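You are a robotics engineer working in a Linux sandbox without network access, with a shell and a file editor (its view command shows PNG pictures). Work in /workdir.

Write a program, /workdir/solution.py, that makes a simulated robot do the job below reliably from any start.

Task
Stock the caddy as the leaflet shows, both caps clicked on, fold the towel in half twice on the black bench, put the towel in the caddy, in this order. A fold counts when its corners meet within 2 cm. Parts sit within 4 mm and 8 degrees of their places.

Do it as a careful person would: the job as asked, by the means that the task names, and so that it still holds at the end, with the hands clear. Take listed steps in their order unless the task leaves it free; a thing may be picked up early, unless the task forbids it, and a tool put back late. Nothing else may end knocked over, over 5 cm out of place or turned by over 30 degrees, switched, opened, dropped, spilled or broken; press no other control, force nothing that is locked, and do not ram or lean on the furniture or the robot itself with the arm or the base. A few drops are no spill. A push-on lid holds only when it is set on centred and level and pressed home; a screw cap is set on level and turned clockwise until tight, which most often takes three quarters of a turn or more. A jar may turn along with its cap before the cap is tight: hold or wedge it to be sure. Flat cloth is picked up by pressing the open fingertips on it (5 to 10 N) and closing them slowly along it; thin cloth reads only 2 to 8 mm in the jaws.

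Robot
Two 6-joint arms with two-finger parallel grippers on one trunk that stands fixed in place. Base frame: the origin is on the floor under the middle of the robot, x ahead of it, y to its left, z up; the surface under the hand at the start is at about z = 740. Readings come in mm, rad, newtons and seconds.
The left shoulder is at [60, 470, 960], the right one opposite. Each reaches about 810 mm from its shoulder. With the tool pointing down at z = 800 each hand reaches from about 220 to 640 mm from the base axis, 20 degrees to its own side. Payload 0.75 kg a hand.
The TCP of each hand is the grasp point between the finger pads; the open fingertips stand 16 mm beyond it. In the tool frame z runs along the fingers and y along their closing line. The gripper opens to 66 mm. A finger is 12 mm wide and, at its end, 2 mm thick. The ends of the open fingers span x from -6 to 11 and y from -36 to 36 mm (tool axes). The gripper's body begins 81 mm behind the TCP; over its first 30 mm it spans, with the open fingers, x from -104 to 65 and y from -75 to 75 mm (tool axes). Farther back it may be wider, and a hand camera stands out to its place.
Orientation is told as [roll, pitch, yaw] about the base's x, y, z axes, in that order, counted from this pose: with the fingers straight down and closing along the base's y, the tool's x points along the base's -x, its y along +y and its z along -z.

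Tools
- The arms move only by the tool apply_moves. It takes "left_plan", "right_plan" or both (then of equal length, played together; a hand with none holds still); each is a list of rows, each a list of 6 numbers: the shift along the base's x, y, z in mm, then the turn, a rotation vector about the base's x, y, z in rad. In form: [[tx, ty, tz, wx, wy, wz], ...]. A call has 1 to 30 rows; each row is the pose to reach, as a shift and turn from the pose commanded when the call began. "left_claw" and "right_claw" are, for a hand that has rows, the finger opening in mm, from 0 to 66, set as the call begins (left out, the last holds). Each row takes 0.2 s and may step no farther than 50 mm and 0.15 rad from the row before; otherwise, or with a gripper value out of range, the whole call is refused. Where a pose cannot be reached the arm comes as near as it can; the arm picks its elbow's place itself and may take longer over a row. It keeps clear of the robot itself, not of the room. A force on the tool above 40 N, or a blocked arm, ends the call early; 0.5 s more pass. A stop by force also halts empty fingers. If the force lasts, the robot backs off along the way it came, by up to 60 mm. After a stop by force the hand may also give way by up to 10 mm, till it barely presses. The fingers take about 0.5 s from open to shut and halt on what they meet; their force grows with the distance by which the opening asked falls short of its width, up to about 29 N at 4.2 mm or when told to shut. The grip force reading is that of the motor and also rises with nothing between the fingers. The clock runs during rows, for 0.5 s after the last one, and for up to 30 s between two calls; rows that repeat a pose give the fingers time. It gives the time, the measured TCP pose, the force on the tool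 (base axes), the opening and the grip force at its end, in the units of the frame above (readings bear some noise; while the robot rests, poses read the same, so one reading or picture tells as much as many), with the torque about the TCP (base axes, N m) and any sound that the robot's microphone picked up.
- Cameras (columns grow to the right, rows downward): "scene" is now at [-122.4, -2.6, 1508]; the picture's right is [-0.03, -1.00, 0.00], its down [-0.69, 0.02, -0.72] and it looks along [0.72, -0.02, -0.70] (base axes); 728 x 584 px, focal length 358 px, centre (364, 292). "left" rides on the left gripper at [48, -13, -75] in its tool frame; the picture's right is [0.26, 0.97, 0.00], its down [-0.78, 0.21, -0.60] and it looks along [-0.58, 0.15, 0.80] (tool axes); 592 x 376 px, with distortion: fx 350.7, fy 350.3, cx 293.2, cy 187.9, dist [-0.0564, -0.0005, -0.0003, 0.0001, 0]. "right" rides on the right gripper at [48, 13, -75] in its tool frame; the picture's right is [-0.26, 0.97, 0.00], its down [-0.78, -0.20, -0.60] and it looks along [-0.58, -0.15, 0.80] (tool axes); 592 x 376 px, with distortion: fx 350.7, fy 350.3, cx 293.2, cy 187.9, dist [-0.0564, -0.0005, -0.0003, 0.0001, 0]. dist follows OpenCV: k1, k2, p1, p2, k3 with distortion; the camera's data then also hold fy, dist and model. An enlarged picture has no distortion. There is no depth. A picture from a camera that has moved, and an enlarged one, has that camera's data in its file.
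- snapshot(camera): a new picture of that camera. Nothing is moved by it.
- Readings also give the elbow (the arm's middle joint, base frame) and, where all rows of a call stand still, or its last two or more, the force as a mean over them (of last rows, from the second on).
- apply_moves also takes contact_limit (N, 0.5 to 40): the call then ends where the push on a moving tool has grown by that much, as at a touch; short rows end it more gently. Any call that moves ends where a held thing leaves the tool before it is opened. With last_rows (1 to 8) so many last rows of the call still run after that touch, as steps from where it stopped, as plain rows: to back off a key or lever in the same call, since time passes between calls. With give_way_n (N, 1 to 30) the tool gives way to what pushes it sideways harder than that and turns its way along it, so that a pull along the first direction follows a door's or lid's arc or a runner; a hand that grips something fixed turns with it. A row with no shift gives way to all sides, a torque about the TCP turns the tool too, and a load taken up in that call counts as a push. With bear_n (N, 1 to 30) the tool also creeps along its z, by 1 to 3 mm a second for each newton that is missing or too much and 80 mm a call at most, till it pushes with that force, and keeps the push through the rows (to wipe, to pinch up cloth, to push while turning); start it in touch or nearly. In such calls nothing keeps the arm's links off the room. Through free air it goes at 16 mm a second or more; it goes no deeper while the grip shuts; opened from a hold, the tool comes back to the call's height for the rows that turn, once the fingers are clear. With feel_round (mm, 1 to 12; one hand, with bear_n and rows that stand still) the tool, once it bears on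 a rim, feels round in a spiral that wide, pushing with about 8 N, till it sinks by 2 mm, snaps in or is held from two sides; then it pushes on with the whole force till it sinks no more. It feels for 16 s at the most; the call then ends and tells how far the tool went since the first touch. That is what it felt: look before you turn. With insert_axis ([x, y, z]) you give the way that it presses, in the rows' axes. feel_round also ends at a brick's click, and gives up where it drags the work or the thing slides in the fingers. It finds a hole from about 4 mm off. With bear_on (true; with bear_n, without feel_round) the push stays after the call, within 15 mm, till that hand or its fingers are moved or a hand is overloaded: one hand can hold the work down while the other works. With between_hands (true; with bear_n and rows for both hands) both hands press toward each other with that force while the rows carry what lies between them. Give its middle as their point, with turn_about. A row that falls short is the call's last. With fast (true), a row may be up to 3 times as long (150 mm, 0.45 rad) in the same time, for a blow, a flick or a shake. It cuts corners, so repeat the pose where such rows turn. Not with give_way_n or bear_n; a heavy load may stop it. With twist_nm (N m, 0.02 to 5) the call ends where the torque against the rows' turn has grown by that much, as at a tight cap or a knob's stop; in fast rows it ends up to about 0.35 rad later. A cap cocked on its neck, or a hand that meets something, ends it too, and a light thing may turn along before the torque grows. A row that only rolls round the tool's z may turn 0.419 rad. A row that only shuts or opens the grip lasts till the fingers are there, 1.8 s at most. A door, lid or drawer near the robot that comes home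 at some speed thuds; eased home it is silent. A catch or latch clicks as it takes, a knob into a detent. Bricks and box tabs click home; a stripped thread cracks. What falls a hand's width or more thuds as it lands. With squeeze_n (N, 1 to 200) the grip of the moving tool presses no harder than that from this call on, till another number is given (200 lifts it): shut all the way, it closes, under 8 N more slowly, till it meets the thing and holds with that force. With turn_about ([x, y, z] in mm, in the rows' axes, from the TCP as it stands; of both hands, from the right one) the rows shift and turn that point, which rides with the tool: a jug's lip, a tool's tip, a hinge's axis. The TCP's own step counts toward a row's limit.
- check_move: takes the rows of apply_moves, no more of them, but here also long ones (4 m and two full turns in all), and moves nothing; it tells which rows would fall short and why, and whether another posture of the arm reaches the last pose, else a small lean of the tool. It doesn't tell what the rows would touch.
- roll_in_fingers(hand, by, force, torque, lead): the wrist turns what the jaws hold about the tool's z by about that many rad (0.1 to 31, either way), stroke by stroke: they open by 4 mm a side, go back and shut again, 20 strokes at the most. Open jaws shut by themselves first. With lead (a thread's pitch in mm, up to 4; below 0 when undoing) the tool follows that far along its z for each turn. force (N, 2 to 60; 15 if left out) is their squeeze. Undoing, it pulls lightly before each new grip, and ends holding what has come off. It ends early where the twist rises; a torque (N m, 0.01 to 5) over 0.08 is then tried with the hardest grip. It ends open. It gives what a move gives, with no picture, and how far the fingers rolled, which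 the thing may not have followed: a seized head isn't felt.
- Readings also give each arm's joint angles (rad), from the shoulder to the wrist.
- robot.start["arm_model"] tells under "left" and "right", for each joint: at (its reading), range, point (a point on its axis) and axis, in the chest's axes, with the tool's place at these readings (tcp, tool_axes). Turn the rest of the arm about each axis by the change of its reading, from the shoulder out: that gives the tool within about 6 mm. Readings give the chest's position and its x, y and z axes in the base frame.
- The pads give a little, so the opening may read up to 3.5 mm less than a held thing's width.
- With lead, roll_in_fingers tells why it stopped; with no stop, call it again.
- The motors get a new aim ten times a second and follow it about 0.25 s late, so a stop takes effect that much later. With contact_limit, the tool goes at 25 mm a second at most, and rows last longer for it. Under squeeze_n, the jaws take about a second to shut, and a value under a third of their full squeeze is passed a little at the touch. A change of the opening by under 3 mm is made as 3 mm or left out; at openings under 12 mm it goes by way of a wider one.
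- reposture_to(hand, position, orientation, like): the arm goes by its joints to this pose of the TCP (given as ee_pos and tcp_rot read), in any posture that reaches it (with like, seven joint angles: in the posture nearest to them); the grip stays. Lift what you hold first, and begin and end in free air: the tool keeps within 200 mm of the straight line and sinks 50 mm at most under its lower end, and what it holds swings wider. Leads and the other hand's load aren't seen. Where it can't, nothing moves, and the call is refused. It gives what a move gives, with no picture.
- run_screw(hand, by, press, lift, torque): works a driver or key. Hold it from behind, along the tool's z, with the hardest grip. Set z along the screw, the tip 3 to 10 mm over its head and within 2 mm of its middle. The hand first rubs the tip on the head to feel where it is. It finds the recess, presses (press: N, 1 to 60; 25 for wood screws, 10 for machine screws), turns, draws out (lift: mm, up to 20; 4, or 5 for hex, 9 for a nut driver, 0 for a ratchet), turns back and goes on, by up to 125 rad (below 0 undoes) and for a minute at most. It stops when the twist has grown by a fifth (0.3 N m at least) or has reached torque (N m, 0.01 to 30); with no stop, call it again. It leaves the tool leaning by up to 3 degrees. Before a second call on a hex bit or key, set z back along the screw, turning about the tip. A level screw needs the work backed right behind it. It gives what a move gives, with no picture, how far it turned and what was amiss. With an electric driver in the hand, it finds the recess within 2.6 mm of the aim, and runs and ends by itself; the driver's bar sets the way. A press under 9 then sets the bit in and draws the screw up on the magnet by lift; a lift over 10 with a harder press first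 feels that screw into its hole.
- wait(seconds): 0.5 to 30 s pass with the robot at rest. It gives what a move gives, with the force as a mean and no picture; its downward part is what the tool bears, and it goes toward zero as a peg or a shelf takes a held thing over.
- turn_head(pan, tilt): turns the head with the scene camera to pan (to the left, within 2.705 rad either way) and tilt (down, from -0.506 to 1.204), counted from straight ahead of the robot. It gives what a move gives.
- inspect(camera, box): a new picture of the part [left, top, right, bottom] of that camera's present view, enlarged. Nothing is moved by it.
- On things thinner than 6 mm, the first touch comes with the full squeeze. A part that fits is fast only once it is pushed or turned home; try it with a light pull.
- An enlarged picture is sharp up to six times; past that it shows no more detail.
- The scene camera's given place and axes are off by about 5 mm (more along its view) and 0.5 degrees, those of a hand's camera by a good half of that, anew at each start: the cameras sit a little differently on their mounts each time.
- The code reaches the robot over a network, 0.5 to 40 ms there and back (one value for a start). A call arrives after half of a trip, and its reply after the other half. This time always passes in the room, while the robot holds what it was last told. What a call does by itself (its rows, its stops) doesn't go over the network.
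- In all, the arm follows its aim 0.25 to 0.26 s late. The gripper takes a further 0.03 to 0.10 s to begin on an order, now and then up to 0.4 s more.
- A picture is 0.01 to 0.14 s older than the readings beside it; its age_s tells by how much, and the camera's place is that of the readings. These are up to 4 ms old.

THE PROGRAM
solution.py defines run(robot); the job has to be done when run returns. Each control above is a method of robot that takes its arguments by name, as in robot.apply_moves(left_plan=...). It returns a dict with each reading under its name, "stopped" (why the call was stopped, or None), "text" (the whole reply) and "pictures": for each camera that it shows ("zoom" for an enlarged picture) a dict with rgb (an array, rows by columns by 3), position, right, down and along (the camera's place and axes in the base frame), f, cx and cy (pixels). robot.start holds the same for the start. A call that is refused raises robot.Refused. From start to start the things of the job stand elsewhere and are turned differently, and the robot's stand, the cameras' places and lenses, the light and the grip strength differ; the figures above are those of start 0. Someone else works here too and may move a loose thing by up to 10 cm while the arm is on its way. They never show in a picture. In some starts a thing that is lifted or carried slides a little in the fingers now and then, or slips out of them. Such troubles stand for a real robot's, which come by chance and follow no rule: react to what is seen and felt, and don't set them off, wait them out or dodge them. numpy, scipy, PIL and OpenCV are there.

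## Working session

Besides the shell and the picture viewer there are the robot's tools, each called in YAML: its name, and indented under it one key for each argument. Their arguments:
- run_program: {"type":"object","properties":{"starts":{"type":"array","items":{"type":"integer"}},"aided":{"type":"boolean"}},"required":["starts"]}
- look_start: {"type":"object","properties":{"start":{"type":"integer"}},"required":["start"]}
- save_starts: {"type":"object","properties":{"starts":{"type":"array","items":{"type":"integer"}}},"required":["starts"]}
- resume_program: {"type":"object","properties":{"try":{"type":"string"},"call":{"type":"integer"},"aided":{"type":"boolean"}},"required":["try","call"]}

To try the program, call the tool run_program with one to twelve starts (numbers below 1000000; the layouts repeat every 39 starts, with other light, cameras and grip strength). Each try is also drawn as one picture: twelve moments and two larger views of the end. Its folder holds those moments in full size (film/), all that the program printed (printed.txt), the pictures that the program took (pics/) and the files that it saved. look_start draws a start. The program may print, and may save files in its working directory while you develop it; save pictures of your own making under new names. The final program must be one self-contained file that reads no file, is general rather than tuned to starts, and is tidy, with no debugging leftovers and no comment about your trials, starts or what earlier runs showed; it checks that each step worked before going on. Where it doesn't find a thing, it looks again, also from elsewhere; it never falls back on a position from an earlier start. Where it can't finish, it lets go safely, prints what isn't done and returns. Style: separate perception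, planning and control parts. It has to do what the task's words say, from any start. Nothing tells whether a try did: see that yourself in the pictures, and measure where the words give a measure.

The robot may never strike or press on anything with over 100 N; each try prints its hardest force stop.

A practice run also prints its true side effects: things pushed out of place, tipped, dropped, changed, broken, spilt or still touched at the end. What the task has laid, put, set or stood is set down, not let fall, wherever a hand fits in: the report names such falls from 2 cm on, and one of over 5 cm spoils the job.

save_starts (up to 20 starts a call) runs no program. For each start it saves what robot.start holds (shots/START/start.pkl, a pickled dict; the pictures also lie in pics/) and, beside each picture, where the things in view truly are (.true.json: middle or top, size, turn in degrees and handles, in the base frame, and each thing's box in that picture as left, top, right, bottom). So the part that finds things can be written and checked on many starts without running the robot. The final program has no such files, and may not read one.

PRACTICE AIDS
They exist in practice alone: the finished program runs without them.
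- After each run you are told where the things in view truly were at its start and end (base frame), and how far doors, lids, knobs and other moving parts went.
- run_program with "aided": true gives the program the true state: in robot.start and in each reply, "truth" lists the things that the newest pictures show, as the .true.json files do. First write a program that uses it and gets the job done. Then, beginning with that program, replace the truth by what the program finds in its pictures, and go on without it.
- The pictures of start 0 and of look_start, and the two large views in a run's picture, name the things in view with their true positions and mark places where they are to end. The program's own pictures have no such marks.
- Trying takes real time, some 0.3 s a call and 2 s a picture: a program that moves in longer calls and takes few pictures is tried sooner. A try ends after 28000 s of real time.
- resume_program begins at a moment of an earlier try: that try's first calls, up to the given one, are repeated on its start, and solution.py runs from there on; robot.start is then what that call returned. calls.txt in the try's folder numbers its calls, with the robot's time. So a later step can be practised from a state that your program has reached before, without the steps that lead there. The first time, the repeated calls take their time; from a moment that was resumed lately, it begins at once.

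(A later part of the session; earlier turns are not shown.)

```bash
cd /workdir && cat src/q_parts.py
```

```text
DOWN = [0.0, 0.0, -1.0]
PARK = vec(340, 480, 1030)
HAND_SLACK = (0.04, 8, 6)


class Held:
    """A part in the jaws: its kind, its pose in the tool frame, and how much too high the arm read it."""

    def __init__(self, kind, pose, bias):
        self.kind, self.pose, self.bias = kind, pose, bias

    def tcp(self, foot, rotation):
        return foot - rotation @ self.pose.origin

    def upright(self, rotation):
        """These tool axes, tilted so that the part stands upright."""
        return turn_between(rotation @ self.pose.axes[:, 2], UP) @ rotation


class Hands:
    """Taking parts up and setting them down, guided by the hand cameras."""

    def __init__(self, rig, eyes):
        self.rig, self.eyes = rig, eyes

    def rise(self, arm, level):
        """Waypoints that lift the fingertips to a level, if they are below it."""
        position, rotation = arm.pose()
        short = level - (position + fingertip(rotation))[2]
        if short <= 0:
            return []
        position = position + short * UP
        slack = max(0.0, arm.chain.stretch(position, rotation) - 0.96) * arm.chain.length
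        return [(position - slack * along(arm.chain.outward(position)), rotation)]

    def park(self, *arms):
        paths = {arm: self.rise(arm, BENCH + 125) + [(PARK * [1, SIDES[arm.side], 1], TOOL_DOWN)] for arm in arms}
        for arm, path in paths.items():
            if norm(arm.pose()[0] - path[-1][0]) > 25:
                self.rig.travel({arm: path})
            self.rig.anchor(arm)

    def go_over(self, arm, position, rotation, level, **options):
        """Go to a pose from above, the fingertips at this level or higher on the way."""
        over = at_height(position, max(position[2], level - fingertip(rotation)[2]))
        self.rig.travel({arm: self.rise(arm, level) + [(over, rotation), (position, rotation)]}, **options)

    def choose(self, arm, grasps, foot):
        """The first grasp that the robot can take up without meeting itself."""
        for grasp in grasps[:12]:
            poses = [(grasp.tcp(foot, rise), grasp.rotation) for rise in (grasp.hover, 0)]
            if foot[0] > STAND_FRONT + 130 or self.rig.can_reach(arm, poses):
                return grasp
        raise Failure("there is no clear way to grip it")

    def look(self, arm, bare):
        """The hand camera's view; for a part on the bare bench, without the towel, which may hide some of it."""
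        view = self.eyes.hand(arm)
        if bare:
            hide_towel(view)
        return view

    def sight(self, arm, kind, foot, bare):
        sighting = fit_part(self.look(arm, bare), kind, Pose(foot), (20, 20, 4), HAND_SLACK)
        dev_part("sight", arm, sighting, foot)  # dev
        if not sighting.sure:
            raise Failure(f"the {kind.name} is not where it was")
        return sighting.under_grip

    def find_below(self, arm, kind, foot, bare):
        """The foot of the part nearest to where it is expected."""
        view = self.look(arm, bare)
        leeway = 3 + 18 * (1 - view.tool.axes[2, 2] ** 2)
        guesses = [foot] + [other.foot for other in find_parts(view, kind, lambda point: foot[2])]
        for guess in sorted(guesses, key=lambda guess: norm(guess - foot)):
            sighting = fit_part(view, kind, Pose(guess), (24, 24, leeway + 1), HAND_SLACK)
            dev_part("below", arm, sighting, foot)  # dev
            if sighting.sure and norm(sighting.foot - foot) < 130:
                return at_height(sighting.under_grip, foot[2] + np.clip(sighting.foot[2] - foot[2], -leeway, leeway))
        raise Failure(f"the {kind.name} is not where it was")

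    def reach_for(self, arm, part, plan, level):
        """Bring the open hand to rest just over a part, following it if it is moved."""
        kind, seen, foot = part.kind, part.foot, arm.offset(part.foot)
        for _ in range(5):
            planned = foot
            grasp = self.choose(arm, plan(seen, foot), foot)
            dev_log("grasp", arm.side, kind.name, seen, "yaw", grasp.yaw, "lean", grasp.lean, "shift", grasp.shift)  # dev
            self.go_over(arm, grasp.tcp(foot, grasp.hover), grasp.rotation, level, **{f"{arm.side}_claw": grasp.opening})
            foot = self.find_below(arm, kind, foot, part.on_bench)
            for _ in range(6):
                if norm(foot - planned) > 32 or grasp.stretch(arm.chain, foot) > FULL_STRETCH + 0.002:
                    break
                self.rig.travel({arm: [(grasp.tcp(foot, grasp.near), grasp.rotation)]}, 120)
                self.rig.settle({arm: (grasp.tcp(foot, grasp.near), grasp.rotation)}, 2.5, 2)
                before, foot = foot, self.find_below(arm, kind, foot, part.on_bench)
                if norm((foot - before)[:2]) < 3.5:
                    return grasp, foot
            if norm(foot - planned) > 32:
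                seen = seen + (foot - planned) * [1, 1, 0]
        raise Failure(f"the {kind.name} does not keep still")

    def grip(self, arm, part, plan, level):
        """Shut the fingers on a part; plan(foot as seen, foot as read) gives the grasps to choose from."""
        kind = part.kind
        grasp, foot = self.reach_for(arm, part, plan, level)
        for _ in range(3):
            self.rig.travel({arm: [(grasp.tcp(foot), grasp.rotation)]}, 80)
            self.rig.settle({arm: (grasp.tcp(foot), grasp.rotation)}, 2.0, 1)
            self.rig.relax(arm)
            foot = self.sight(arm, kind, foot, part.on_bench)
            miss = grasp.tcp(foot) - arm.pose()[0]
            dev_log("miss", miss)  # dev
            if norm(miss) > 14:
                raise Failure(f"the {kind.name} moved away from the fingers")
            if norm(miss[:2]) < 3 and abs(miss[2]) < 2:
                break
        if abs(grasp.lean) < 0.35 and part.by_scene:
            arm.offset.learn(part.foot, foot)
        self.rig.claw([arm], 0, squeeze_n=200)
        if not -9 < arm.opening - kind.width < 4:
            self.rig.claw([arm], grasp.opening)
            raise Failure(f"the fingers did not close on the {kind.name}")
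        in_hand = Pose(*arm.pose()).inverse() @ Pose(foot)
        arm.held = Held(kind, in_hand.shifted([0, -in_hand(kind.tips * UP)[1], 0]), foot[2] - part.foot[2])
        return grasp

    def check_hold(self, arm, view):
        """See how the part now sits in the jaws."""
        held = arm.held
        if arm.opening < held.kind.width - 12:
            raise Failure(f"the {held.kind.name} slipped from the fingers")
        for pivot in (0.0, 0.3, -0.3, 0.6, -0.6):
            guess = view.tool @ held.pose.turned(turn([0, pivot, 0]), vec(2, 0, 9))
            sighting = fit_part(view, held.kind, guess, (8, 2, 10), (0.06, 4, 4))
            dev_held(arm, view, sighting)  # dev
            if sighting.sure:
                held.pose = view.tool.inverse() @ sighting.pose
                break
        return view.tool @ held.pose

    def carry(self, arm, goal, rotation, obstacles):
        """Lift the held part and carry it, as low as may be, to over a goal."""
        held, tool = arm.held, Pose(*arm.pose())
        foot = tool(held.pose.origin)
        level = plan_carry(held.kind, (foot, tool), (goal, Pose(held.tcp(goal, rotation), rotation)), obstacles)
        dev_log("carry at", level - BENCH)  # dev
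        self.rig.travel({arm: [(held.tcp(at_height(foot, level), tool.axes), tool.axes),
                               (held.tcp(at_height(goal, level), rotation), rotation)]}, 180)

    def set_down(self, arm, spot, rotation):
        """Stand the held part on the spot below, without pressing on it, and let go; gives where it stands."""
        held = arm.held
        self.check_hold(arm, self.eyes.hand(arm))
        if (Pose(*arm.pose()) @ held.pose).tilt > 0.12:
            rotation = held.upright(rotation)
        level = spot[2] + held.bias + np.median([1.0] + arm.sinking)
        height = held.tcp(at_height(spot, level + held.kind.gap), rotation)[2]
        self.rig.sink(arm, max(height, level + 4 - fingertip(rotation)[2]), rotation)
        self.rig.relax(arm)
        dev_log("drop from", held.kind.name, dev_near(held.kind, spot), "over", round(arm.pose()[0][2] - held.tcp(at_height(spot, level + held.kind.gap), rotation)[2], 1), arm.sinking)  # dev
        stood = self.let_go(arm)
        if stood is not None:
            arm.sinking.append(stood[2] - spot[2] - held.bias)
        return stood

    def let_go(self, arm, skew=np.eye(3)):
        """Open the fingers, centre them about the part and draw them off it; gives where it stands."""
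        held, arm.held = arm.held, None
        kind = held.kind
        position, rotation = arm.pose()
        guess = Pose(position + skew @ rotation @ held.pose.origin)
        self.rig.claw([arm], min(66, kind.width + 16))
        view = self.eyes.hand(arm, skew)
        sighting = fit_part(view, kind, guess, (8, 8, 6), HAND_SLACK)
        dev_part("let go", arm, sighting, guess.origin)  # dev
        foot = sighting.foot if sighting.sure else guess.origin
        position = view.tool.origin + view.tool.axes[:, 1] * view.tool.inverse()(foot + kind.tips * UP)[1]
        back = rotation[:, 2] / rotation[2, 2] * 0.5 + UP * 0.5
        clear = foot[2] + kind.solid.height + 12 - (position + fingertip(rotation))[2]
        self.rig.travel({arm: [(position + 2 * UP, rotation), (position + max(clear, 15) * back, rotation)]}, 80)
        self.rig.anchor(arm)
        return foot if sighting.sure else None


class Stocker:
    """Fills the caddy's seats."""

    def __init__(self, rig, eyes, hands):
        self.rig, self.eyes, self.hands = rig, eyes, hands
        self.filled, self.tried, self.clicked = [], set(), set()
        self.caddy = self.towel = self.arm = self.helper = None
        self.parts = []
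        self.skew = None
        self.caddy_read = self.caddy_then = None

    # ---- looking over the bench

    def bench_view(self):
        return self.eyes.scene(vec(STAND_FRONT, -600, BENCH), vec(860, 600, BENCH + 60))

    def find_caddy(self, view):
        """The caddy's pose as the scene camera sees it."""
        guesses = guess_caddy(view)
        if guesses:
            close = self.eyes.around(guesses[0](38 * along(0)), 190, 100)
            guesses += [self.caddy] * (self.caddy is not None)
            best = max((fit_caddy(close, self.filled, guess, THICK_PEG / 4, 24, (0.002, 0.06, 10, 0.1))
                        for guess in guesses), key=lambda sighting: sighting.quality, default=None)
            dev_caddy("scene caddy", best)  # dev
            if best and best.quality > 0.5:
                return best.pose
        raise Failure("the caddy is not to be seen")

    def ground(self, point):
        """The height that a part at this point stands on; None where no part can be."""
        x, y, _ = self.caddy.inverse()(point)
        if min(arm.chain.least_lean(point) for arm in self.rig.arms.values()) > 1.15 or point[0] < STAND_FRONT:
            return None
        if abs(x) < TRAY_HALF[0] and abs(y) < TRAY_HALF[1]:
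            return BENCH + TRAY_FLOOR
        if 0 < x < 200 and abs(y) < 108:
            return BENCH + RIM
        if x > 270 and abs(y) < 300:
            return None
        return self.towel.top if self.towel.depth(point) > 20 else BENCH

    def hide_filled(self, view, caddy):
        for seat in self.filled:
            hide_part(view, seat.kind, Pose(caddy(seat.foot)))

    def survey(self):
        """Find the caddy, the towel and the loose parts."""
        self.hands.park(*self.rig.arms.values())
        view = self.bench_view()
        self.towel, self.caddy = Towel(view), self.find_caddy(view)
        self.arm, self.helper = sorted(self.rig.arms.values(), key=lambda arm: norm(arm.chain.shoulder - self.caddy.origin))
        self.hide_filled(view, self.caddy)
        wanted = [seat.kind for seat in LEAFLET if seat not in self.filled]
        self.candidates = {kind: find_parts(view, kind, self.ground) for kind in set(wanted)}
        self.parts = [part for kind, found in self.candidates.items() for part in found[:wanted.count(kind)]]
        dev_log("survey", *[x for p in self.parts for x in (p.kind.name, p.foot, p.quality)])  # dev

    def pick_out(self, kind):
        """The part of this kind to take next, seen from close; and that view."""
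        likely = sorted((part for part in self.parts if part.kind is kind), key=lambda part: self.arm.chain.least_lean(part.foot))
        for rough in likely + [other for other in self.candidates[kind][:5] if other not in likely]:
            view = self.eyes.around(rough.foot, 85)
            part = fit_part(view, kind, rough.pose, (10, 10, 0), (0.01, 8, 0.1))
            dev_part("scene", None, part, rough.foot)  # dev
            if not part.sure and -30 < self.towel.depth(part.foot) < 25:
                bare = copy.deepcopy(view)
                hide_towel(bare)
                part = fit_part(bare, kind, rough.pose, (10, 10, 0), (0.01, 8, 0.1))
                dev_part("scene, bare", None, part, rough.foot)  # dev
            if part.sure or part.quality > 0.35:
                self.parts = [other for other in self.parts if other is not rough]
                return part, view
        part = self.search(kind)
        return part, self.eyes.around(part.foot, 85)

    def search(self, kind):
        """Look over the bench for a part with the hand cameras."""
        for arm in (self.helper, self.arm):
            for x, y in ((270, 420), (290, 190), (470, 420), (450, 170), (600, 330)):
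                position = vec(x, y * SIDES[arm.side], BENCH + 230)
                rotation = tool_axes(arm.chain.outward(position), max(0.0, arm.chain.least_lean(position)))
                self.hands.go_over(arm, position, rotation, BENCH + 200, **{f"{arm.side}_claw": 66.0})
                view = self.eyes.hand(arm)
                self.hide_filled(view, self.caddy_by_arm())
                for part in find_parts(view, kind, self.ground):
                    dev_part("search", arm, part, part.foot)  # dev
                    if part.quality > 0.5:
                        self.hands.park(arm)
                        part.pose, part.by_scene = part.pose.shifted(part.foot - arm.offset(part.foot)), False
                        return part
            self.hands.park(arm)
        raise Failure(f"the {kind.name} is not to be seen")

    def obstacles(self):
        obstacles = Obstacles()
        obstacles.add_caddy(self.caddy)
        for part in self.parts:
            obstacles.add_part(part.kind, part.foot)
        return obstacles

    def planner(self, arm, kind, onward, towel, shifts=(0.0,)):
        def plan(seen, foot):
            obstacles = self.obstacles()
            if seen[2] < towel.top - 3:
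                obstacles.add_towel(towel, seen)
            obstacles.shift(foot - seen)
            return plan_grasps(arm.chain, kind, foot, obstacles, onward, shifts)
        return plan

    # ---- bringing a part within reach

    def is_covered(self, part, view):
        """Whether the towel's edge lies on a part."""
        if not part.on_bench or part.kind.solid.height > 30 or self.towel.depth(part.foot) < -45:
            return False
        top = part.foot + edge_ring(part.kind.solid.height * UP, part.kind.solid.radius - 4, 36)[:, :3]
        return view.sample(towel_tint(view), view.project(top)[:, None]).sum() > 1.5

    def uncover(self, part, view):
        """Draw a part out from under the towel's edge."""
        arm = min(self.rig.arms.values(), key=lambda arm: arm.chain.least_lean(part.foot))
        edge = Towel(view, base=part.foot[2] + part.kind.solid.height)
        plan = self.planner(arm, part.kind, lambda lean: 0.0, edge, (0, -7, 7, -12, 12, -16, 16, -20, 20))
        obstacles, solid = self.obstacles(), part.kind.solid
        ways = [along(angle) for angle in np.radians(np.arange(0, 360, 15))]
        way = max(ways, key=lambda way: min(-self.towel.depth(part.foot + 55 * way) - solid.radius,
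                                            obstacles.clearance(part_points(part.kind, part.foot + 55 * way))))
        free = min(ways, key=lambda way: edge.depth(part.foot + solid.radius * way))
        grasp, foot = self.hands.reach_for(arm, part, plan, BENCH + 76)
        over = foot + (7 if solid.core else 10) * free + (solid.height + 10) * UP - fingertip(grasp.rotation)
        down = over - (20 if solid.core else 14) * UP
        self.rig.travel({arm: [(over + 8 * UP, grasp.rotation)]}, 60, **{f"{arm.side}_claw": 0.0})
        self.rig.settle({arm: (over, grasp.rotation)})
        self.rig.travel({arm: [(down, grasp.rotation), (down + (55 + solid.core / 2) * way, grasp.rotation)]}, 40)
        self.hands.park(arm)

    def pass_on(self, part):
        """The far hand stands the part on the towel, where the other one can take it."""
        arm = self.helper
        onward = Relay(arm, self.arm, self.towel, self.obstacles()).cost
        grasp = self.hands.grip(arm, part, self.planner(arm, part.kind, onward, self.towel), BENCH + 76)
        relay = Relay(arm, self.arm, self.towel, self.obstacles())
        spot = relay.spot(grasp.lean)
        goal = at_height(arm.offset(spot), spot[2])
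        rotation = tool_axes(arm.chain.outward(goal), grasp.lean)
        dev_log("relay", goal, "lean", grasp.lean)  # dev
        self.hands.carry(arm, goal, rotation, self.obstacles())
        stood = self.hands.set_down(arm, goal, rotation)
        self.hands.park(arm)
        if stood is not None and abs(grasp.lean) < 0.35:
            seen = fit_part(self.eyes.around(spot, 85), part.kind, Pose(spot), (24, 24, 0), (0.01, 8, 0.1))
            dev_part("scene", None, seen, spot)  # dev
            if seen.sure:
                arm.offset.learn(seen.foot, stood)

    # ---- putting a part on its seat

    def inspect(self):
        """Look at the caddy with the empty hand, to learn how that hand is turned and where it reads the caddy."""
        arm = self.arm
        guess = self.caddy_by_arm()
        for back, height in ((70, 148), (45, 175), (100, 165)):
            position = guess(at_height(THICK_PEG - [back, 0, 0], height))
            rotation = tool_axes(arm.chain.outward(position), max(0.1, arm.chain.least_lean(position)))
            self.hands.go_over(arm, position, rotation, BENCH + 125, **{f"{arm.side}_claw": 66.0})
            view = self.eyes.hand(arm)
            sighting = refit_caddy(view, self.filled, guess)
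            dev_caddy("hand caddy", sighting, guess)  # dev
            if sighting.share > 0.72:
                break
        else:
            raise Failure("the hand camera does not make out the caddy")
        self.skew = turn(heading(self.caddy.axes[:, 0]) * UP) @ sighting.pose.axes.T
        self.caddy_read, self.caddy_then = sighting.pose.turned(self.skew, view.tool.origin), self.caddy
        arm.offset.learn(self.caddy.origin, self.caddy_read.origin)
        dev_log("skew", np.degrees(turn_of(self.skew)), "caddy", self.caddy_read.origin)  # dev
        self.hands.park(arm)

    def track_caddy(self):
        """Follow the caddy with the scene camera, past the hand."""
        view = self.eyes.around(self.caddy(38 * along(0)), 230, 100)
        for span in (12, 110):
            sighting = fit_caddy(view, self.filled, self.caddy, THICK_PEG / 4, span, (0.002, 0.05, 10, 0.1))
            dev_caddy("track", sighting)  # dev
            if sighting.share > 0.58 and sighting.contrast > 0.65:
                self.caddy = sighting.pose
                return

    def caddy_by_arm(self):
        """The caddy's pose in the stocking arm's readings."""
        if self.caddy_read is None:
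            return Pose(self.arm.offset(self.caddy.origin), self.caddy.axes)
        shift = self.caddy(THICK_PEG) - self.caddy_then(THICK_PEG)
        swing = wrap(heading(self.caddy.axes[:, 0]) - heading(self.caddy_then.axes[:, 0]))
        if norm(shift[:2]) < 2 and abs(swing) < 0.015:
            return self.caddy_read
        return self.caddy_read.turned(turn(swing * UP), self.caddy_read(THICK_PEG)).shifted(shift * [1, 1, 0])

    def aim_at(self, seat, caddy, height, rotation):
        """The pose, as the arm reads it, that holds the part upright at this height over its seat."""
        rotation = self.arm.held.upright(rotation)
        return self.arm.held.tcp(caddy(at_height(seat.aim, height)), rotation), self.skew.T @ rotation

    def line_up(self, seat, rotation):
        """Bring the held part over its seat by the hand camera; gives the caddy's pose."""
        arm, caddy = self.arm, self.caddy_by_arm()
        for attempt in range(4):
            target = self.aim_at(seat, caddy, seat.top + 7, rotation)
            self.rig.travel({arm: [target]}, 100)
            self.rig.settle({arm: target}, 1.0, 3)
            view = self.eyes.hand(arm, self.skew)
            part = self.hands.check_hold(arm, view)
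            hide_part(view, seat.kind, part)
            sighting = fit_caddy(view, self.filled, caddy, at_height(seat.foot, seat.top), 8, (0.004, 0.02, 4, 1.5))
            dev_caddy("above", sighting, caddy)  # dev
            if sighting.share > 0.53:
                caddy = sighting.pose
            miss = caddy.inverse()(part.origin) - seat.aim
            dev_log("line up miss", miss, "tilt", np.degrees(part.tilt)); dev_true(seat)  # dev
            if norm(miss[:2]) < 1.3 and part.tilt < 0.04:
                break
        return caddy

    def lower(self, seat, caddy, rotation):
        """Slide the part down onto its seat, feeling for the way where it catches; tells whether it got there."""
        arm = self.arm
        for height in sorted({max(seat.foot[2] - 1, seat.top - depth) for depth in (9, 17, 99)}, reverse=True):
            position, axes = self.aim_at(seat, caddy, height, rotation)
            if position[2] > arm.pose()[0][2]:
                continue
            self.rig.move(arm, position, axes, speed=50)
            lag = arm.pose()[0] - position
            dev_log("lower", height, "lag", lag)  # dev
            if lag[2] > 5.5:
                before = arm.pose()[0]
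                self.rig.stay([arm], 4, bear_n=8, insert_axis=DOWN, feel_round=5)
                if before[2] - arm.pose()[0][2] < 1.5:
                    return False
                caddy = caddy.shifted((arm.pose()[0] - position) * [1, 1, 0])
        return True

    def click_on(self, seat, caddy, rotation):
        """Set a cap on its stud and press it home; tells whether it clicked."""
        position, axes = self.aim_at(seat, caddy, seat.top, rotation)
        said = self.rig.move(self.arm, position, axes, speed=40)["text"]
        for force, width in ((16, 5), (24, 4)):
            if "snap" not in said:
                said = self.rig.stay([self.arm], 4, bear_n=force, insert_axis=DOWN, feel_round=width)["text"]
                went = self.arm.pose()[0] - position
                if went[2] > -4 or norm(went[:2]) > 5:
                    break
        if "snap" in said:
            self.clicked.add(seat)
        return seat in self.clicked

    def press_home(self, seat):
        """Press a cap that lies on its stud with the shut fingers."""
        arm = self.arm
        top = self.caddy_by_arm()(seat.foot + CAP.solid.height * UP)
        rotation = tool_axes(arm.chain.outward(top), max(0.0, arm.chain.least_lean(top + 30 * UP)))
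        over = top - fingertip(rotation) + 10 * UP
        self.hands.go_over(arm, over, rotation, BENCH + 135, **{f"{arm.side}_claw": 0.0})
        self.rig.settle({arm: (over, rotation)})
        self.rig.stay([arm], 12, bear_n=22, insert_axis=DOWN)
        self.hands.park(arm)

    def put_in(self, seat, part):
        arm = self.arm
        place = self.caddy(at_height(seat.foot, seat.top + 15))
        least = max(arm.chain.least_lean(place), arm.chain.least_lean(self.caddy(seat.foot) + 15 * UP)) + 0.06
        plan = self.planner(arm, seat.kind, lambda lean: 0.0 if lean >= least else np.inf, self.towel)
        grasp = self.hands.grip(arm, part, plan, BENCH + (76 if part.foot[1] * SIDES[arm.side] < 150 else 125))
        rotation = tool_axes(arm.chain.outward(place), grasp.lean)
        before = self.caddy_by_arm()(at_height(seat.foot - [85, 0, 0], RIM))
        self.hands.carry(arm, before, rotation, self.obstacles())
        self.hands.check_hold(arm, self.eyes.hand(arm))
        self.track_caddy()
        before = self.caddy_by_arm()(at_height(seat.foot - [70, 0, 0], seat.top + 16))
        self.rig.travel({arm: [(arm.held.tcp(before, rotation), rotation),
                               self.aim_at(seat, self.caddy_by_arm(), seat.top + 16, rotation)]}, 150)
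        self.tried.add(seat)
        for _ in range(4):
            if (self.click_on if seat.kind is CAP else self.lower)(seat, self.line_up(seat, rotation), rotation):
                break
            position, axes = arm.pose()
            self.rig.travel({arm: [(at_height(position, self.aim_at(seat, self.caddy_by_arm(), seat.top + 16, rotation)[0][2]), axes)]}, 60)
            self.rig.anchor(arm)
            self.track_caddy()
        else:
            raise Failure(f"the {seat.kind.name} does not go on")
        self.hands.let_go(arm, self.skew)
        dev_true(seat)  # dev

    def is_seated(self, seat):
        foot = self.caddy(seat.foot)
        sighting = fit_part(self.eyes.around(foot, 70, 80), seat.kind, Pose(foot), (2, 2, 10), (0.03, 1.5, 4))
        miss = sighting.foot - foot
        dev_log("seated", seat.kind.name[:3], miss, np.degrees(sighting.pose.tilt), sighting.share, sighting.contrast)  # dev
        return sighting.quality > 0.2 and norm(miss[:2]) < 6 and abs(miss[2]) < 6

    def put_aside(self, arm):
        """Stand a part that is still held where it can be taken again."""
        if arm.held is None or arm.opening < arm.held.kind.width - 12:
            arm.held = None
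            return
        position, rotation = arm.pose()
        lean = float(np.arccos(-rotation[2, 2]))
        if arm is self.arm and norm((position - self.caddy(THICK_PEG))[:2]) < 160:
            spot = self.caddy(vec(20, 0, TRAY_FLOOR))
            self.caddy_read = None
        else:
            spot = Relay(arm, self.arm, self.towel, self.obstacles()).spot(lean)
        goal = at_height(arm.offset(spot), spot[2])
        rotation = tool_axes(arm.chain.outward(goal), lean)
        self.hands.carry(arm, goal, rotation, self.obstacles())
        self.hands.set_down(arm, goal, rotation)

    def advance(self, seat):
        """One step toward filling a seat."""
        self.survey()
        if self.caddy_read is None:
            self.inspect()
        if seat in self.tried and self.is_seated(seat):
            if seat.kind is CAP and seat not in self.clicked:
                self.press_home(seat)
                self.clicked.add(seat)
            else:
                self.filled.append(seat)
            return
        self.clicked.discard(seat)
        part, view = self.pick_out(seat.kind)
        if self.is_covered(part, view):
            self.uncover(part, view)
        elif self.arm.chain.least_lean(part.foot + 10 * UP) > 0.55:
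            self.pass_on(part)
        else:
            self.put_in(seat, part)
```

```bash
cd /workdir && cat src/m_plan.py src/p_ctl.py src/dev.py
```

```text
STAND_FRONT, STAND_TOP = 190.0, 835.0
FULL_STRETCH = 0.968


def fingertip(rotation):
    """From the TCP to the lowest point between the fingertips."""
    return rotation @ vec(2.5 + 5.5 * np.clip(-6 * rotation[2, 0], -1, 1), 0, 16)


def hand_points(opening):
    """Points on the fingers, the gripper's body and the cameras, in the tool frame."""
    points = []
    for z in (16, 11, 5, -3, -13, -25, -40, -55, -70):
        back, front = np.interp(z, [-70, -55, 16], [-20, -30, -3]), np.interp(z, [-70, -55, -20, 16], [20, 27, 16, 8])
        for y in (opening / 2, opening / 2 + np.interp(z, [-42, 16], [25, 2])):
            points += [(x, side * y, z) for x in (back, (back + front) / 2, front) for side in (-1, 1)]
    points += [(x, y, -81) for x in (-40, -5, 30) for y in range(-75, 76, 25)]
    points += [(x, y, z) for x, z in ((52, -72), (62, -76), (66, -86), (52, -100), (38, -86)) for y in (-25, 0, 25)]
    points += [(x, y, -88) for x in (-104, -75) for y in (-21, 21)]
    return np.array(points, float)


def part_points(kind, foot):
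    return foot + edge_ring(np.zeros(3), kind.solid.radius, 12)[:, :3]


class Obstacles:
    """What stands on the bench, as upright posts."""

    def __init__(self):
        self.posts = np.zeros((0, 4))

    def add(self, tops, radius):
        tops = np.reshape(tops, (-1, 3))
        self.posts = np.vstack([self.posts, np.c_[tops, np.full(len(tops), radius)]])

    def add_part(self, kind, foot):
        for cloud in kind.solid.clouds:
            self.add(foot + cloud[:, 2].max() * UP, np.linalg.norm(cloud[:, :2], axis=1).max())

    def add_caddy(self, pose):
        self.add(pose(RIM_EDGES[::4, :3]), 6.0)
        self.add(pose([WELL, THICK_PEG, THIN_PEG]), 38.0)
        self.add(pose([at_height(THICK_PEG, 88), at_height(THIN_PEG, 110)]), 20.0)

    def add_towel(self, towel, near):
        spots = at_height(near, towel.top) + grid(64, 64, 0, step=4.0)
        self.add([spot for spot in spots if 2 < towel.depth(spot) < 36], 3.0)

    def shift(self, by):
        self.posts[:, :3] += by

    def clearance(self, points):
        """The least distance of these points from the posts and the robot's stand."""
        middle = points.mean(0)[:2]
        span = np.linalg.norm(points[:, :2] - middle, axis=1).max()
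        posts = self.posts[np.linalg.norm(self.posts[:, :2] - middle, axis=1) < span + 70]
        points = points[points[:, 2] < STAND_TOP + 40]
        aside = np.linalg.norm(points[:, None, :2] - posts[:, :2], axis=2) - posts[:, 3]
        gaps = np.r_[np.c_[aside.ravel(), (points[:, None, 2] - posts[:, 2]).ravel()],
                     points[:, ::2] - [STAND_FRONT, STAND_TOP]]
        return float(np.min(np.linalg.norm(np.maximum(gaps, 0), axis=1) + np.minimum(gaps.max(1), 0), initial=30.0))


class Grasp:
    """How the hand stands to a part that it takes; shift moves the grip off the part's middle."""

    def __init__(self, kind, yaw, lean, shift=0.0):
        self.kind, self.yaw, self.lean, self.shift = kind, yaw, lean, shift
        self.rotation = tool_axes(yaw, lean)
        self.opening = min(66.0, kind.width + 16)
        pad = self.rotation @ vec(2, 0, 9 if kind.solid.height < 30 else 4)
        self.offset = at_height(shift * along(yaw) - pad, kind.tips - fingertip(self.rotation)[2])
        self.near = max(20.0, kind.solid.height + 8 - kind.tips)
        self.hover = max(self.near + 15, 76 - kind.tips)

    def tcp(self, foot, rise=0.0):
        """The TCP at a part with this foot, drawn back along the fingers till it is higher by rise."""
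        return foot + self.offset + rise * self.rotation[:, 2] / self.rotation[2, 2]

    def clearance(self, foot, obstacles):
        hand = hand_points(self.opening) @ self.rotation.T
        body = hand[hand @ self.rotation[:, 2] < -60] + self.offset
        return min(body[:, 2].min() - 6, obstacles.clearance(np.vstack([hand + self.tcp(foot, rise) for rise in (0, 15, 30, 50)])))

    def stretch(self, chain, foot):
        return max(chain.stretch(self.tcp(foot, rise), self.rotation) for rise in (0, self.hover))


def plan_grasps(chain, kind, foot, obstacles, onward, shifts=(0.0,)):
    """Grasps that are in reach and clear, the best first; onward(lean) is a lean's cost for what follows."""
    outward, options = chain.outward(foot), []
    for lean in np.arange(-10, 28) * 0.04:
        for swing in np.radians(np.arange(-105, 106, 7.5)):
            for shift in shifts:
                cost = abs(lean) + onward(lean) + 0.2 * abs(swing) + 0.03 * abs(shift)
                options.append((cost, outward + swing, lean, shift))
    ranked, best = [], np.inf
    for cost, *shape in sorted(options):
        if cost >= best + 0.4 or cost == np.inf:
            break
        grasp = Grasp(kind, *shape)
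        stretch = grasp.stretch(chain, foot)
        if stretch < FULL_STRETCH:
            clearance = grasp.clearance(foot, obstacles)
            if clearance > 2:
                cost += 0.006 * max(0.0, 14 - clearance) ** 2 + 8 * max(0.0, stretch - 0.95)
                ranked.append((cost, len(ranked), grasp))
                best = min(ranked)[0]
    return [grasp for _, _, grasp in sorted(ranked)]


class Relay:
    """The spots on the towel where one hand can leave a part for the other."""

    def __init__(self, giver, taker, towel, obstacles):
        spots = [spot for spot in towel.middle + grid(200, 200, 0, step=12.0) if towel.depth(spot) > 50]
        self.spots = [spot for spot in spots if spot[0] > STAND_FRONT + 90
                      and obstacles.clearance(spot + edge_ring(20 * UP, 45, 10)[:, :3]) > 18]
        if not self.spots:
            raise Failure("there is no room on the towel to pass a part on")
        self.leans = np.array([[arm.chain.least_lean(arm.offset(spot) + 10 * UP) for spot in self.spots]
                               for arm in (giver, taker)]).clip(-1, 2)

    def costs(self, lean):
        giving, taking = self.leans
        return 10 * np.maximum(giving - lean, 0) + 1.3 * np.maximum(taking, 0) + 0.05 * np.maximum(giving - lean, taking)

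    def cost(self, lean):
        return float(self.costs(lean).min())

    def spot(self, lean):
        return self.spots[int(np.argmin(self.costs(lean)))]


def plan_carry(kind, start, goal, obstacles):
    """The lowest level at which a part's foot gets from one place to another.

    start and goal each give the part's foot and the tool's Pose.
    """
    (foot, tool), (end, end_tool) = start, goal
    hand = tool(hand_points(kind.width)) - foot
    swing = turn_of(end_tool.axes @ tool.axes.T)
    lowest = max(foot[2], end[2]) + 18
    for level in np.arange(lowest, BENCH + 140, 10.0):
        shares = np.linspace(0, 1, 2 + int(norm(end - foot) / 15))
        feet = [at_height(foot + share * (end - foot), level) for share in shares]
        if all(obstacles.clearance(np.vstack([part_points(kind, at), hand @ turn(share * swing).T + at])) > 10
               for at, share in zip(feet, shares)):
            return level
    return BENCH + 140


# ======================================================================
# Control
# ======================================================================

class Arm:
    """One arm's state: what it reads and what it was told."""

    def __init__(self, rig, side):
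        self.rig, self.side = rig, side
        self.chain = Chain(rig.readings, side)
        self.aim = None
        self.aim_known = False
        self.offset = Offset()
        self.held = None
        self.sinking = []

    def read(self, name):
        return self.rig.readings[f"{self.side}_{name}"]

    @property
    def opening(self):
        return self.read("opening")

    def pose(self):
        rotation = Rotation.from_euler("xyz", self.read("tcp_rot")).as_matrix() @ TOOL_DOWN
        return np.array(self.read("ee_pos"), float), rotation

    def joints(self):
        return self.chain.inverse(*self.pose(), np.array(self.read("joint angles"))[Chain.MOVING])

    def guess_aim(self, pushing=0.0):
        """Reckon the commanded pose anew, after the robot changed it by itself."""
        position = self.pose()[0]
        joints = self.joints() - self.chain.trailing(position)[0]
        position, rotation, _ = self.chain.forward(joints)
        self.aim, self.aim_known = (position - pushing * UP, rotation), False

    def aims_for(self, poses, push=1.0):
        """Commands that bring the tool through these poses despite sag and, by the share push, friction."""
        joints = self.joints()
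        sag, band = self.chain.trailing(self.pose()[0])
        lag = joints - self.chain.inverse(*self.aim, joints)
        drag = np.clip((sag - lag) / band, -1, 1)
        rest = lag - (sag - band * drag)
        aims = []
        for position, rotation in poses:
            target = self.chain.inverse(position, rotation, joints)
            drag = np.clip(drag + (target - joints) / 0.003, -1, 1)
            if self.aim_known:
                rest = rest * np.exp(-np.abs(target - joints) / 0.05)
            sag, band = self.chain.trailing(position)
            aims.append(self.chain.forward(target - (sag - push * band * drag) - rest)[:2])
            joints = target
        return aims


class Rig:
    """The robot's controls, in absolute poses."""

    def __init__(self, robot):
        self.robot, self.readings = robot, robot.start
        self.calls = 0  # dev
        self.arms = {side: Arm(self, side) for side in SIDES}
        self.left, self.right = self.arms["left"], self.arms["right"]
        for arm in self.arms.values():
            arm.guess_aim()

    def call(self, control, **arguments):
        reply = getattr(self.robot, control)(**arguments)
        if "left_ee_pos" in reply:
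            self.readings = reply
        dev_call(self, control, arguments, reply)  # dev
        return reply

    def anchor(self, arm):
        """Make the commanded pose known again. The hand must be in free air."""
        if arm.aim_known:
            return
        position, rotation = arm.aim
        angles = Rotation.from_matrix(rotation @ TOOL_DOWN).as_euler("xyz")
        try:
            reply = self.call("reposture_to", hand=arm.side, position=position.tolist(),
                              orientation=angles.tolist(), like=arm.read("joint angles"))
            arm.aim_known = not reply["stopped"]
        except self.robot.Refused:
            pass

    def can_reach(self, arm, poses):
        rows = [np.r_[position - arm.aim[0], turn_of(rotation @ arm.aim[1].T)].tolist() for position, rotation in poses]
        reply = self.call("check_move", **{f"{arm.side}_plan": rows})
        dev_log("check", reply["text"][:200])  # dev
        return "fall short" not in reply["text"]

    def send(self, aims, **options):
        """Play commanded poses, a list for each arm, in calls of 30 rows at the most."""
        count = len(next(iter(aims.values())))
        for first in range(0, count, 30):
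            plans = {}
            for arm, poses in aims.items():
                plans[f"{arm.side}_plan"] = [
                    np.r_[position - arm.aim[0], turn_of(rotation @ arm.aim[1].T)].tolist()
                    for position, rotation in poses[first:first + 30]]
            reply = self.call("apply_moves", **plans, **options)
            for arm, poses in aims.items():
                arm.aim = poses[min(first + 30, count) - 1]
                if reply["stopped"]:
                    arm.aim, arm.aim_known = arm.pose(), False
                elif "bear_n" in options or f"{arm.side} hand out of reach" in reply["text"]:
                    arm.guess_aim(options.get("bear_n", 0.0))
            if reply["stopped"] or not all(arm.aim is poses[min(first + 30, count) - 1] for arm, poses in aims.items()):
                break
        return reply

    def follow(self, paths, speed=150.0, **options):
        """Move one or both tools through waypoints, starting and ending gently."""
        routes = {arm: [arm.pose()] + list(path) for arm, path in paths.items()}
        lengths = np.max([[max(norm(b[0] - a[0]), 270 * norm(turn_of(b[1] @ a[1].T)), 1e-3)
                           for a, b in zip(route, route[1:])] for route in routes.values()], axis=0)
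        marks = np.r_[0, np.cumsum(lengths)]
        stations, done = [], 0.0
        while done < marks[-1]:
            done = min(marks[-1], done + min(0.2 * speed, 8 + done, 4 + 0.5 * (marks[-1] - done)))
            stations.append(done)
        aims = {}
        for arm, route in routes.items():
            poses = []
            for station in stations:
                i = min(np.searchsorted(marks, station) - 1, len(lengths) - 1)
                share, (p, r), (q, s) = (station - marks[i]) / lengths[i], route[i], route[i + 1]
                poses.append((p + share * (q - p), turn(share * turn_of(s @ r.T)) @ r))
            aims[arm] = arm.aims_for(poses)
        return self.send(split_long_steps(aims), **options)

    def travel(self, paths, speed=240.0, **options):
        """Follow waypoints through free air."""
        reply = self.follow(paths, speed, **options)
        if reply["stopped"]:
            raise Failure(f"a move was cut short ({reply['stopped']})")

    def move(self, arm, position, rotation=None, **options):
        rotation = arm.pose()[1] if rotation is None else rotation
        return self.follow({arm: [(position, rotation)]}, **options)

    def settle(self, targets, within=1.5, tries=4):
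        """Nudge the tools till their readings are at the targets; tells the error left."""
        for attempt in range(tries + 1):
            errors = {arm: max(norm(p - arm.pose()[0]), 100 * norm(turn_of(r @ arm.pose()[1].T)))
                      for arm, (p, r) in targets.items()}
            astray = {arm: [targets[arm]] for arm in targets if errors[arm] > within}
            if not astray or attempt == tries:
                break
            self.travel(astray)
        dev_log("settled", attempt, list(errors.values()))  # dev
        return max(errors.values())

    def sink(self, arm, height, rotation):
        """Lower the TCP straight down to a height, in steps that cannot overshoot it."""
        position = arm.pose()[0]
        self.travel({arm: [(at_height(position, min(position[2], height + 7)), rotation)]}, 80)
        for _ in range(3):
            short = arm.pose()[0][2] - height
            if short > 2:
                self.send({arm: [(arm.aim[0] - min(short - 1, 8) * UP, arm.aim[1])]})

    def relax(self, arm):
        """Take the push off the joints, so that the tool creeps no farther."""
        self.send(split_long_steps({arm: arm.aims_for([arm.pose()], push=0.0)}))

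    def stay(self, arms, rows=1, **options):
        return self.send({arm: [arm.aim] * rows for arm in arms}, **options)

    def claw(self, arms, opening, rows=1, **options):
        return self.stay(arms, rows, **{f"{arm.side}_claw": float(opening) for arm in arms}, **options)


def split_long_steps(aims):
    """Put in rows wherever a step between commanded poses is too long for one row."""
    result = {arm: [] for arm in aims}
    last = {arm: arm.aim for arm in aims}
    for row in zip(*aims.values()):
        steps = {arm: (p - last[arm][0], turn_of(r @ last[arm][1].T)) for arm, (p, r) in zip(aims, row)}
        count = 1 + int(max(max(norm(shift) / 48, norm(w) / 0.14) for shift, w in steps.values()))
        for arm, (shift, w) in steps.items():
            p, r = last[arm]
            result[arm] += [(p + shift * k / count, turn(w * k / count) @ r) for k in range(1, count + 1)]
            last[arm] = result[arm][-1]
    return result


import json, pickle, time, os
_LOG = None
TRUTH = []
def dev_log(*a):
    global _LOG
    if _LOG is None: _LOG = open('log.txt', 'w')
    def f(x):
        if isinstance(x, (np.ndarray, float, np.floating)): return np.round(x, 1 if np.abs(x).max(initial=0) > 20 else 2).tolist()
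        if isinstance(x, (list, tuple)): return [f(y) for y in x]
        return x
    print(*[f(x) for x in a], file=_LOG, flush=True)
def dev_call(rig, control, arguments, reply):
    rig.calls += 1
    if 'truth' in reply: TRUTH[:] = reply['truth']
    if 'left_ee_pos' in reply:
        extra = [l for l in reply['text'].split('\n') if not l.startswith(('left_', 'right_', 'chest', 'head', 'time', 'left j', 'right j', 'stops so'))]
        opts = {k: v for k, v in arguments.items() if not k.endswith('plan') and k not in ('like', 'position', 'orientation')}
        hs = [h for h in SIDES if h + '_plan' in arguments or arguments.get('hand') == h]
        dev_log(' #', rig.calls, reply['time_s'], control[:5], *[x for h in hs for x in (h[0].upper(), reply[h + '_ee_pos'], 'F', reply[h + '_force'], 'op', reply[h + '_opening'])], opts or '', extra or '')
    for name, pic in reply.get('pictures', {}).items():
        os.makedirs('p', exist_ok=True)
        cv2.imwrite(f'p/{rig.calls:03d}_{name}.png', pic['rgb'][:, :, ::-1])
        d = {k: np.asarray(v).tolist() for k, v in pic.items() if k != 'rgb'}
        d['readings'] = {k: v for k, v in rig.readings.items() if k.startswith(('left_', 'right_'))}
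        d['camera'] = arguments.get('camera'); d['truth'] = reply.get('truth')
        json.dump(d, open(f'p/{rig.calls:03d}_{name}.json', 'w'))
def truth(name, key=None): return [t for t in TRUTH if t['name'] == name and (key is None or key in t)]
def variant(n, tag):
    for i in range(999):
        try: os.makedirs(f'/tmp/var_{tag}/{i}'); return i % n
        except FileExistsError: pass
def dev_zoom(rig, pts):
    c = rig.robot.start['pictures'].get('scene') or rig.call('snapshot', camera='scene')['pictures']['scene']
    d = np.array(pts, float) - c['position']; z = d @ c['along']
    u = np.stack([c['cx'] + c['f'] * (d @ c['right']) / z, c['cy'] + c['f'] * (d @ c['down']) / z], -1)
    rig.call('inspect', camera='scene', box=[int(x) for x in (*np.maximum(u.min(0), 0), *np.minimum(u.max(0), (728, 584)))])

NAMES={'brush':'round brush','red tape':'red tape roll','blue tape':'blue tape roll','bag roll':'waste bag roll','cap':'peg cap'}
def dev_near(kind,p):
    T=truth(NAMES[kind.name],'centre')
    if not T: return None,None
    t=min(T,key=lambda t:norm((np.array(t['centre'])-p)[:2])); return at_height(t['centre'],t['centre'][2]-t['size'][2]/2),t['tilt']
def dev_part(tag,arm,s,guess):
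    f,tilt=dev_near(s.kind,s.foot)
    dev_log(tag,s.kind.name,s.foot,'d',s.foot-guess,'q',s.share,s.contrast,s.seen,'tilt',round(np.degrees(s.pose.tilt),1),*(('ERR',s.foot-f,tilt) if f is not None else ()))
def dev_held(arm,view,s):
    p=view.tool.inverse()@s.pose
    dev_log('held',s.kind.name,p.origin,'d',p.origin-arm.held.pose.origin,'dax',np.degrees(p.axes[:,2]-arm.held.pose.axes[:,2]),'q',s.share,s.contrast,s.seen,'true',*dev_near(s.kind,s.foot))
def dev_caddy(tag,s,guess=None):
    if s is None: return
    t=truth('caddy','top')
    dev_log(tag,s.foot,'yaw',round(np.degrees(heading(s.pose.axes[:,0])),1),'tilt',round(np.degrees(s.pose.tilt),1),'q',s.share,s.contrast,s.seen,*(('d',s.pose(THICK_PEG)-guess(THICK_PEG)) if guess else ()),*(('true',t[0]['top'],t[0]['yaw']) if t else ()))
def dev_true(seat):
    t=truth('caddy','top')
    if not t: return
    P=Pose(at_height(t[0]['top'],740),turn(np.radians(t[0]['yaw']+90)*UP)); f,tilt=dev_near(seat.kind,P(seat.foot))
    if f is not None: dev_log('true miss',P.inverse()(f)-seat.foot,tilt)
def dev_leaflet(rig):
    dev_zoom(rig,[[700,-100,740],[700,-600,740],[850,-100,1020],[850,-600,1020]]); dev_log('LEAFLET',rig.calls)
def dev_corners():
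    t=truth('towel'); return np.array(t[0]['own_corners']) if t else None
def dev_spread(C): return round(max(norm((a-b)[:2]) for a in C for b in C))
def dev_towel(t):
    dev_log('towel',t.middle,t.length,t.width,round(t.area/402/297,2),'corners',*[t.corner(a,b)[:2] for a,b in((-1,1),(-1,-1),(1,-1),(1,1))],'true',dev_corners())
def dev_hang(rig,arm,c):
    dev_zoom(rig,[c+[-120,170,0],c+[-120,-170,0],c+[200,170,300],c+[200,-170,300]])
    C=dev_corners()
    if C is not None: dev_log('hang',arm.opening,(C-arm.pose()[0]).round())
def dev_bench(rig): dev_zoom(rig,[[200,550,740],[200,-550,740],[800,550,800],[800,-550,800]]); dev_log('PICF',rig.calls)
def dev_variant():
    v=variant(len(VARS),'k'); dev_log('VARIANT',v); P.update(VARS[v]); dev_log('RES',*[x for k,x in VARS[v].items() if k not in B or B[k]!=x])
    for k,x in VARS[v].items():
        if '.' in k: setattr(globals()[k.split('.')[0]+'_PINCH'],k.split('.')[1],x)
def dev_rep(tag,rig,flip=False):
    H=dev_corners(); dev_log('PIC'+tag,rig.calls)
    if H is not None: dev_log('RES',tag,dev_spread(H),((H-H[1])*(-1 if flip else 1))[[0,2,3],:2].round())
def dev_step(name,job):
    rig=job.rig; D=dev_corners()
    if name==LEAFLET[-1].name: t=job.stocker.towel; dev_log('RES stocked',round(rig.readings['time_s']),round(t.length),round(t.width))
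    if 'first' in name and D is not None: dev_log('RES F1',(D[3]-D[0])[:2],(D[2]-D[1])[:2]); dev_log('PIC1',rig.calls)
    if 'second' in name: dev_rep('2',rig)
    if 'in the caddy' in name: dev_rep('3',rig,True)
```

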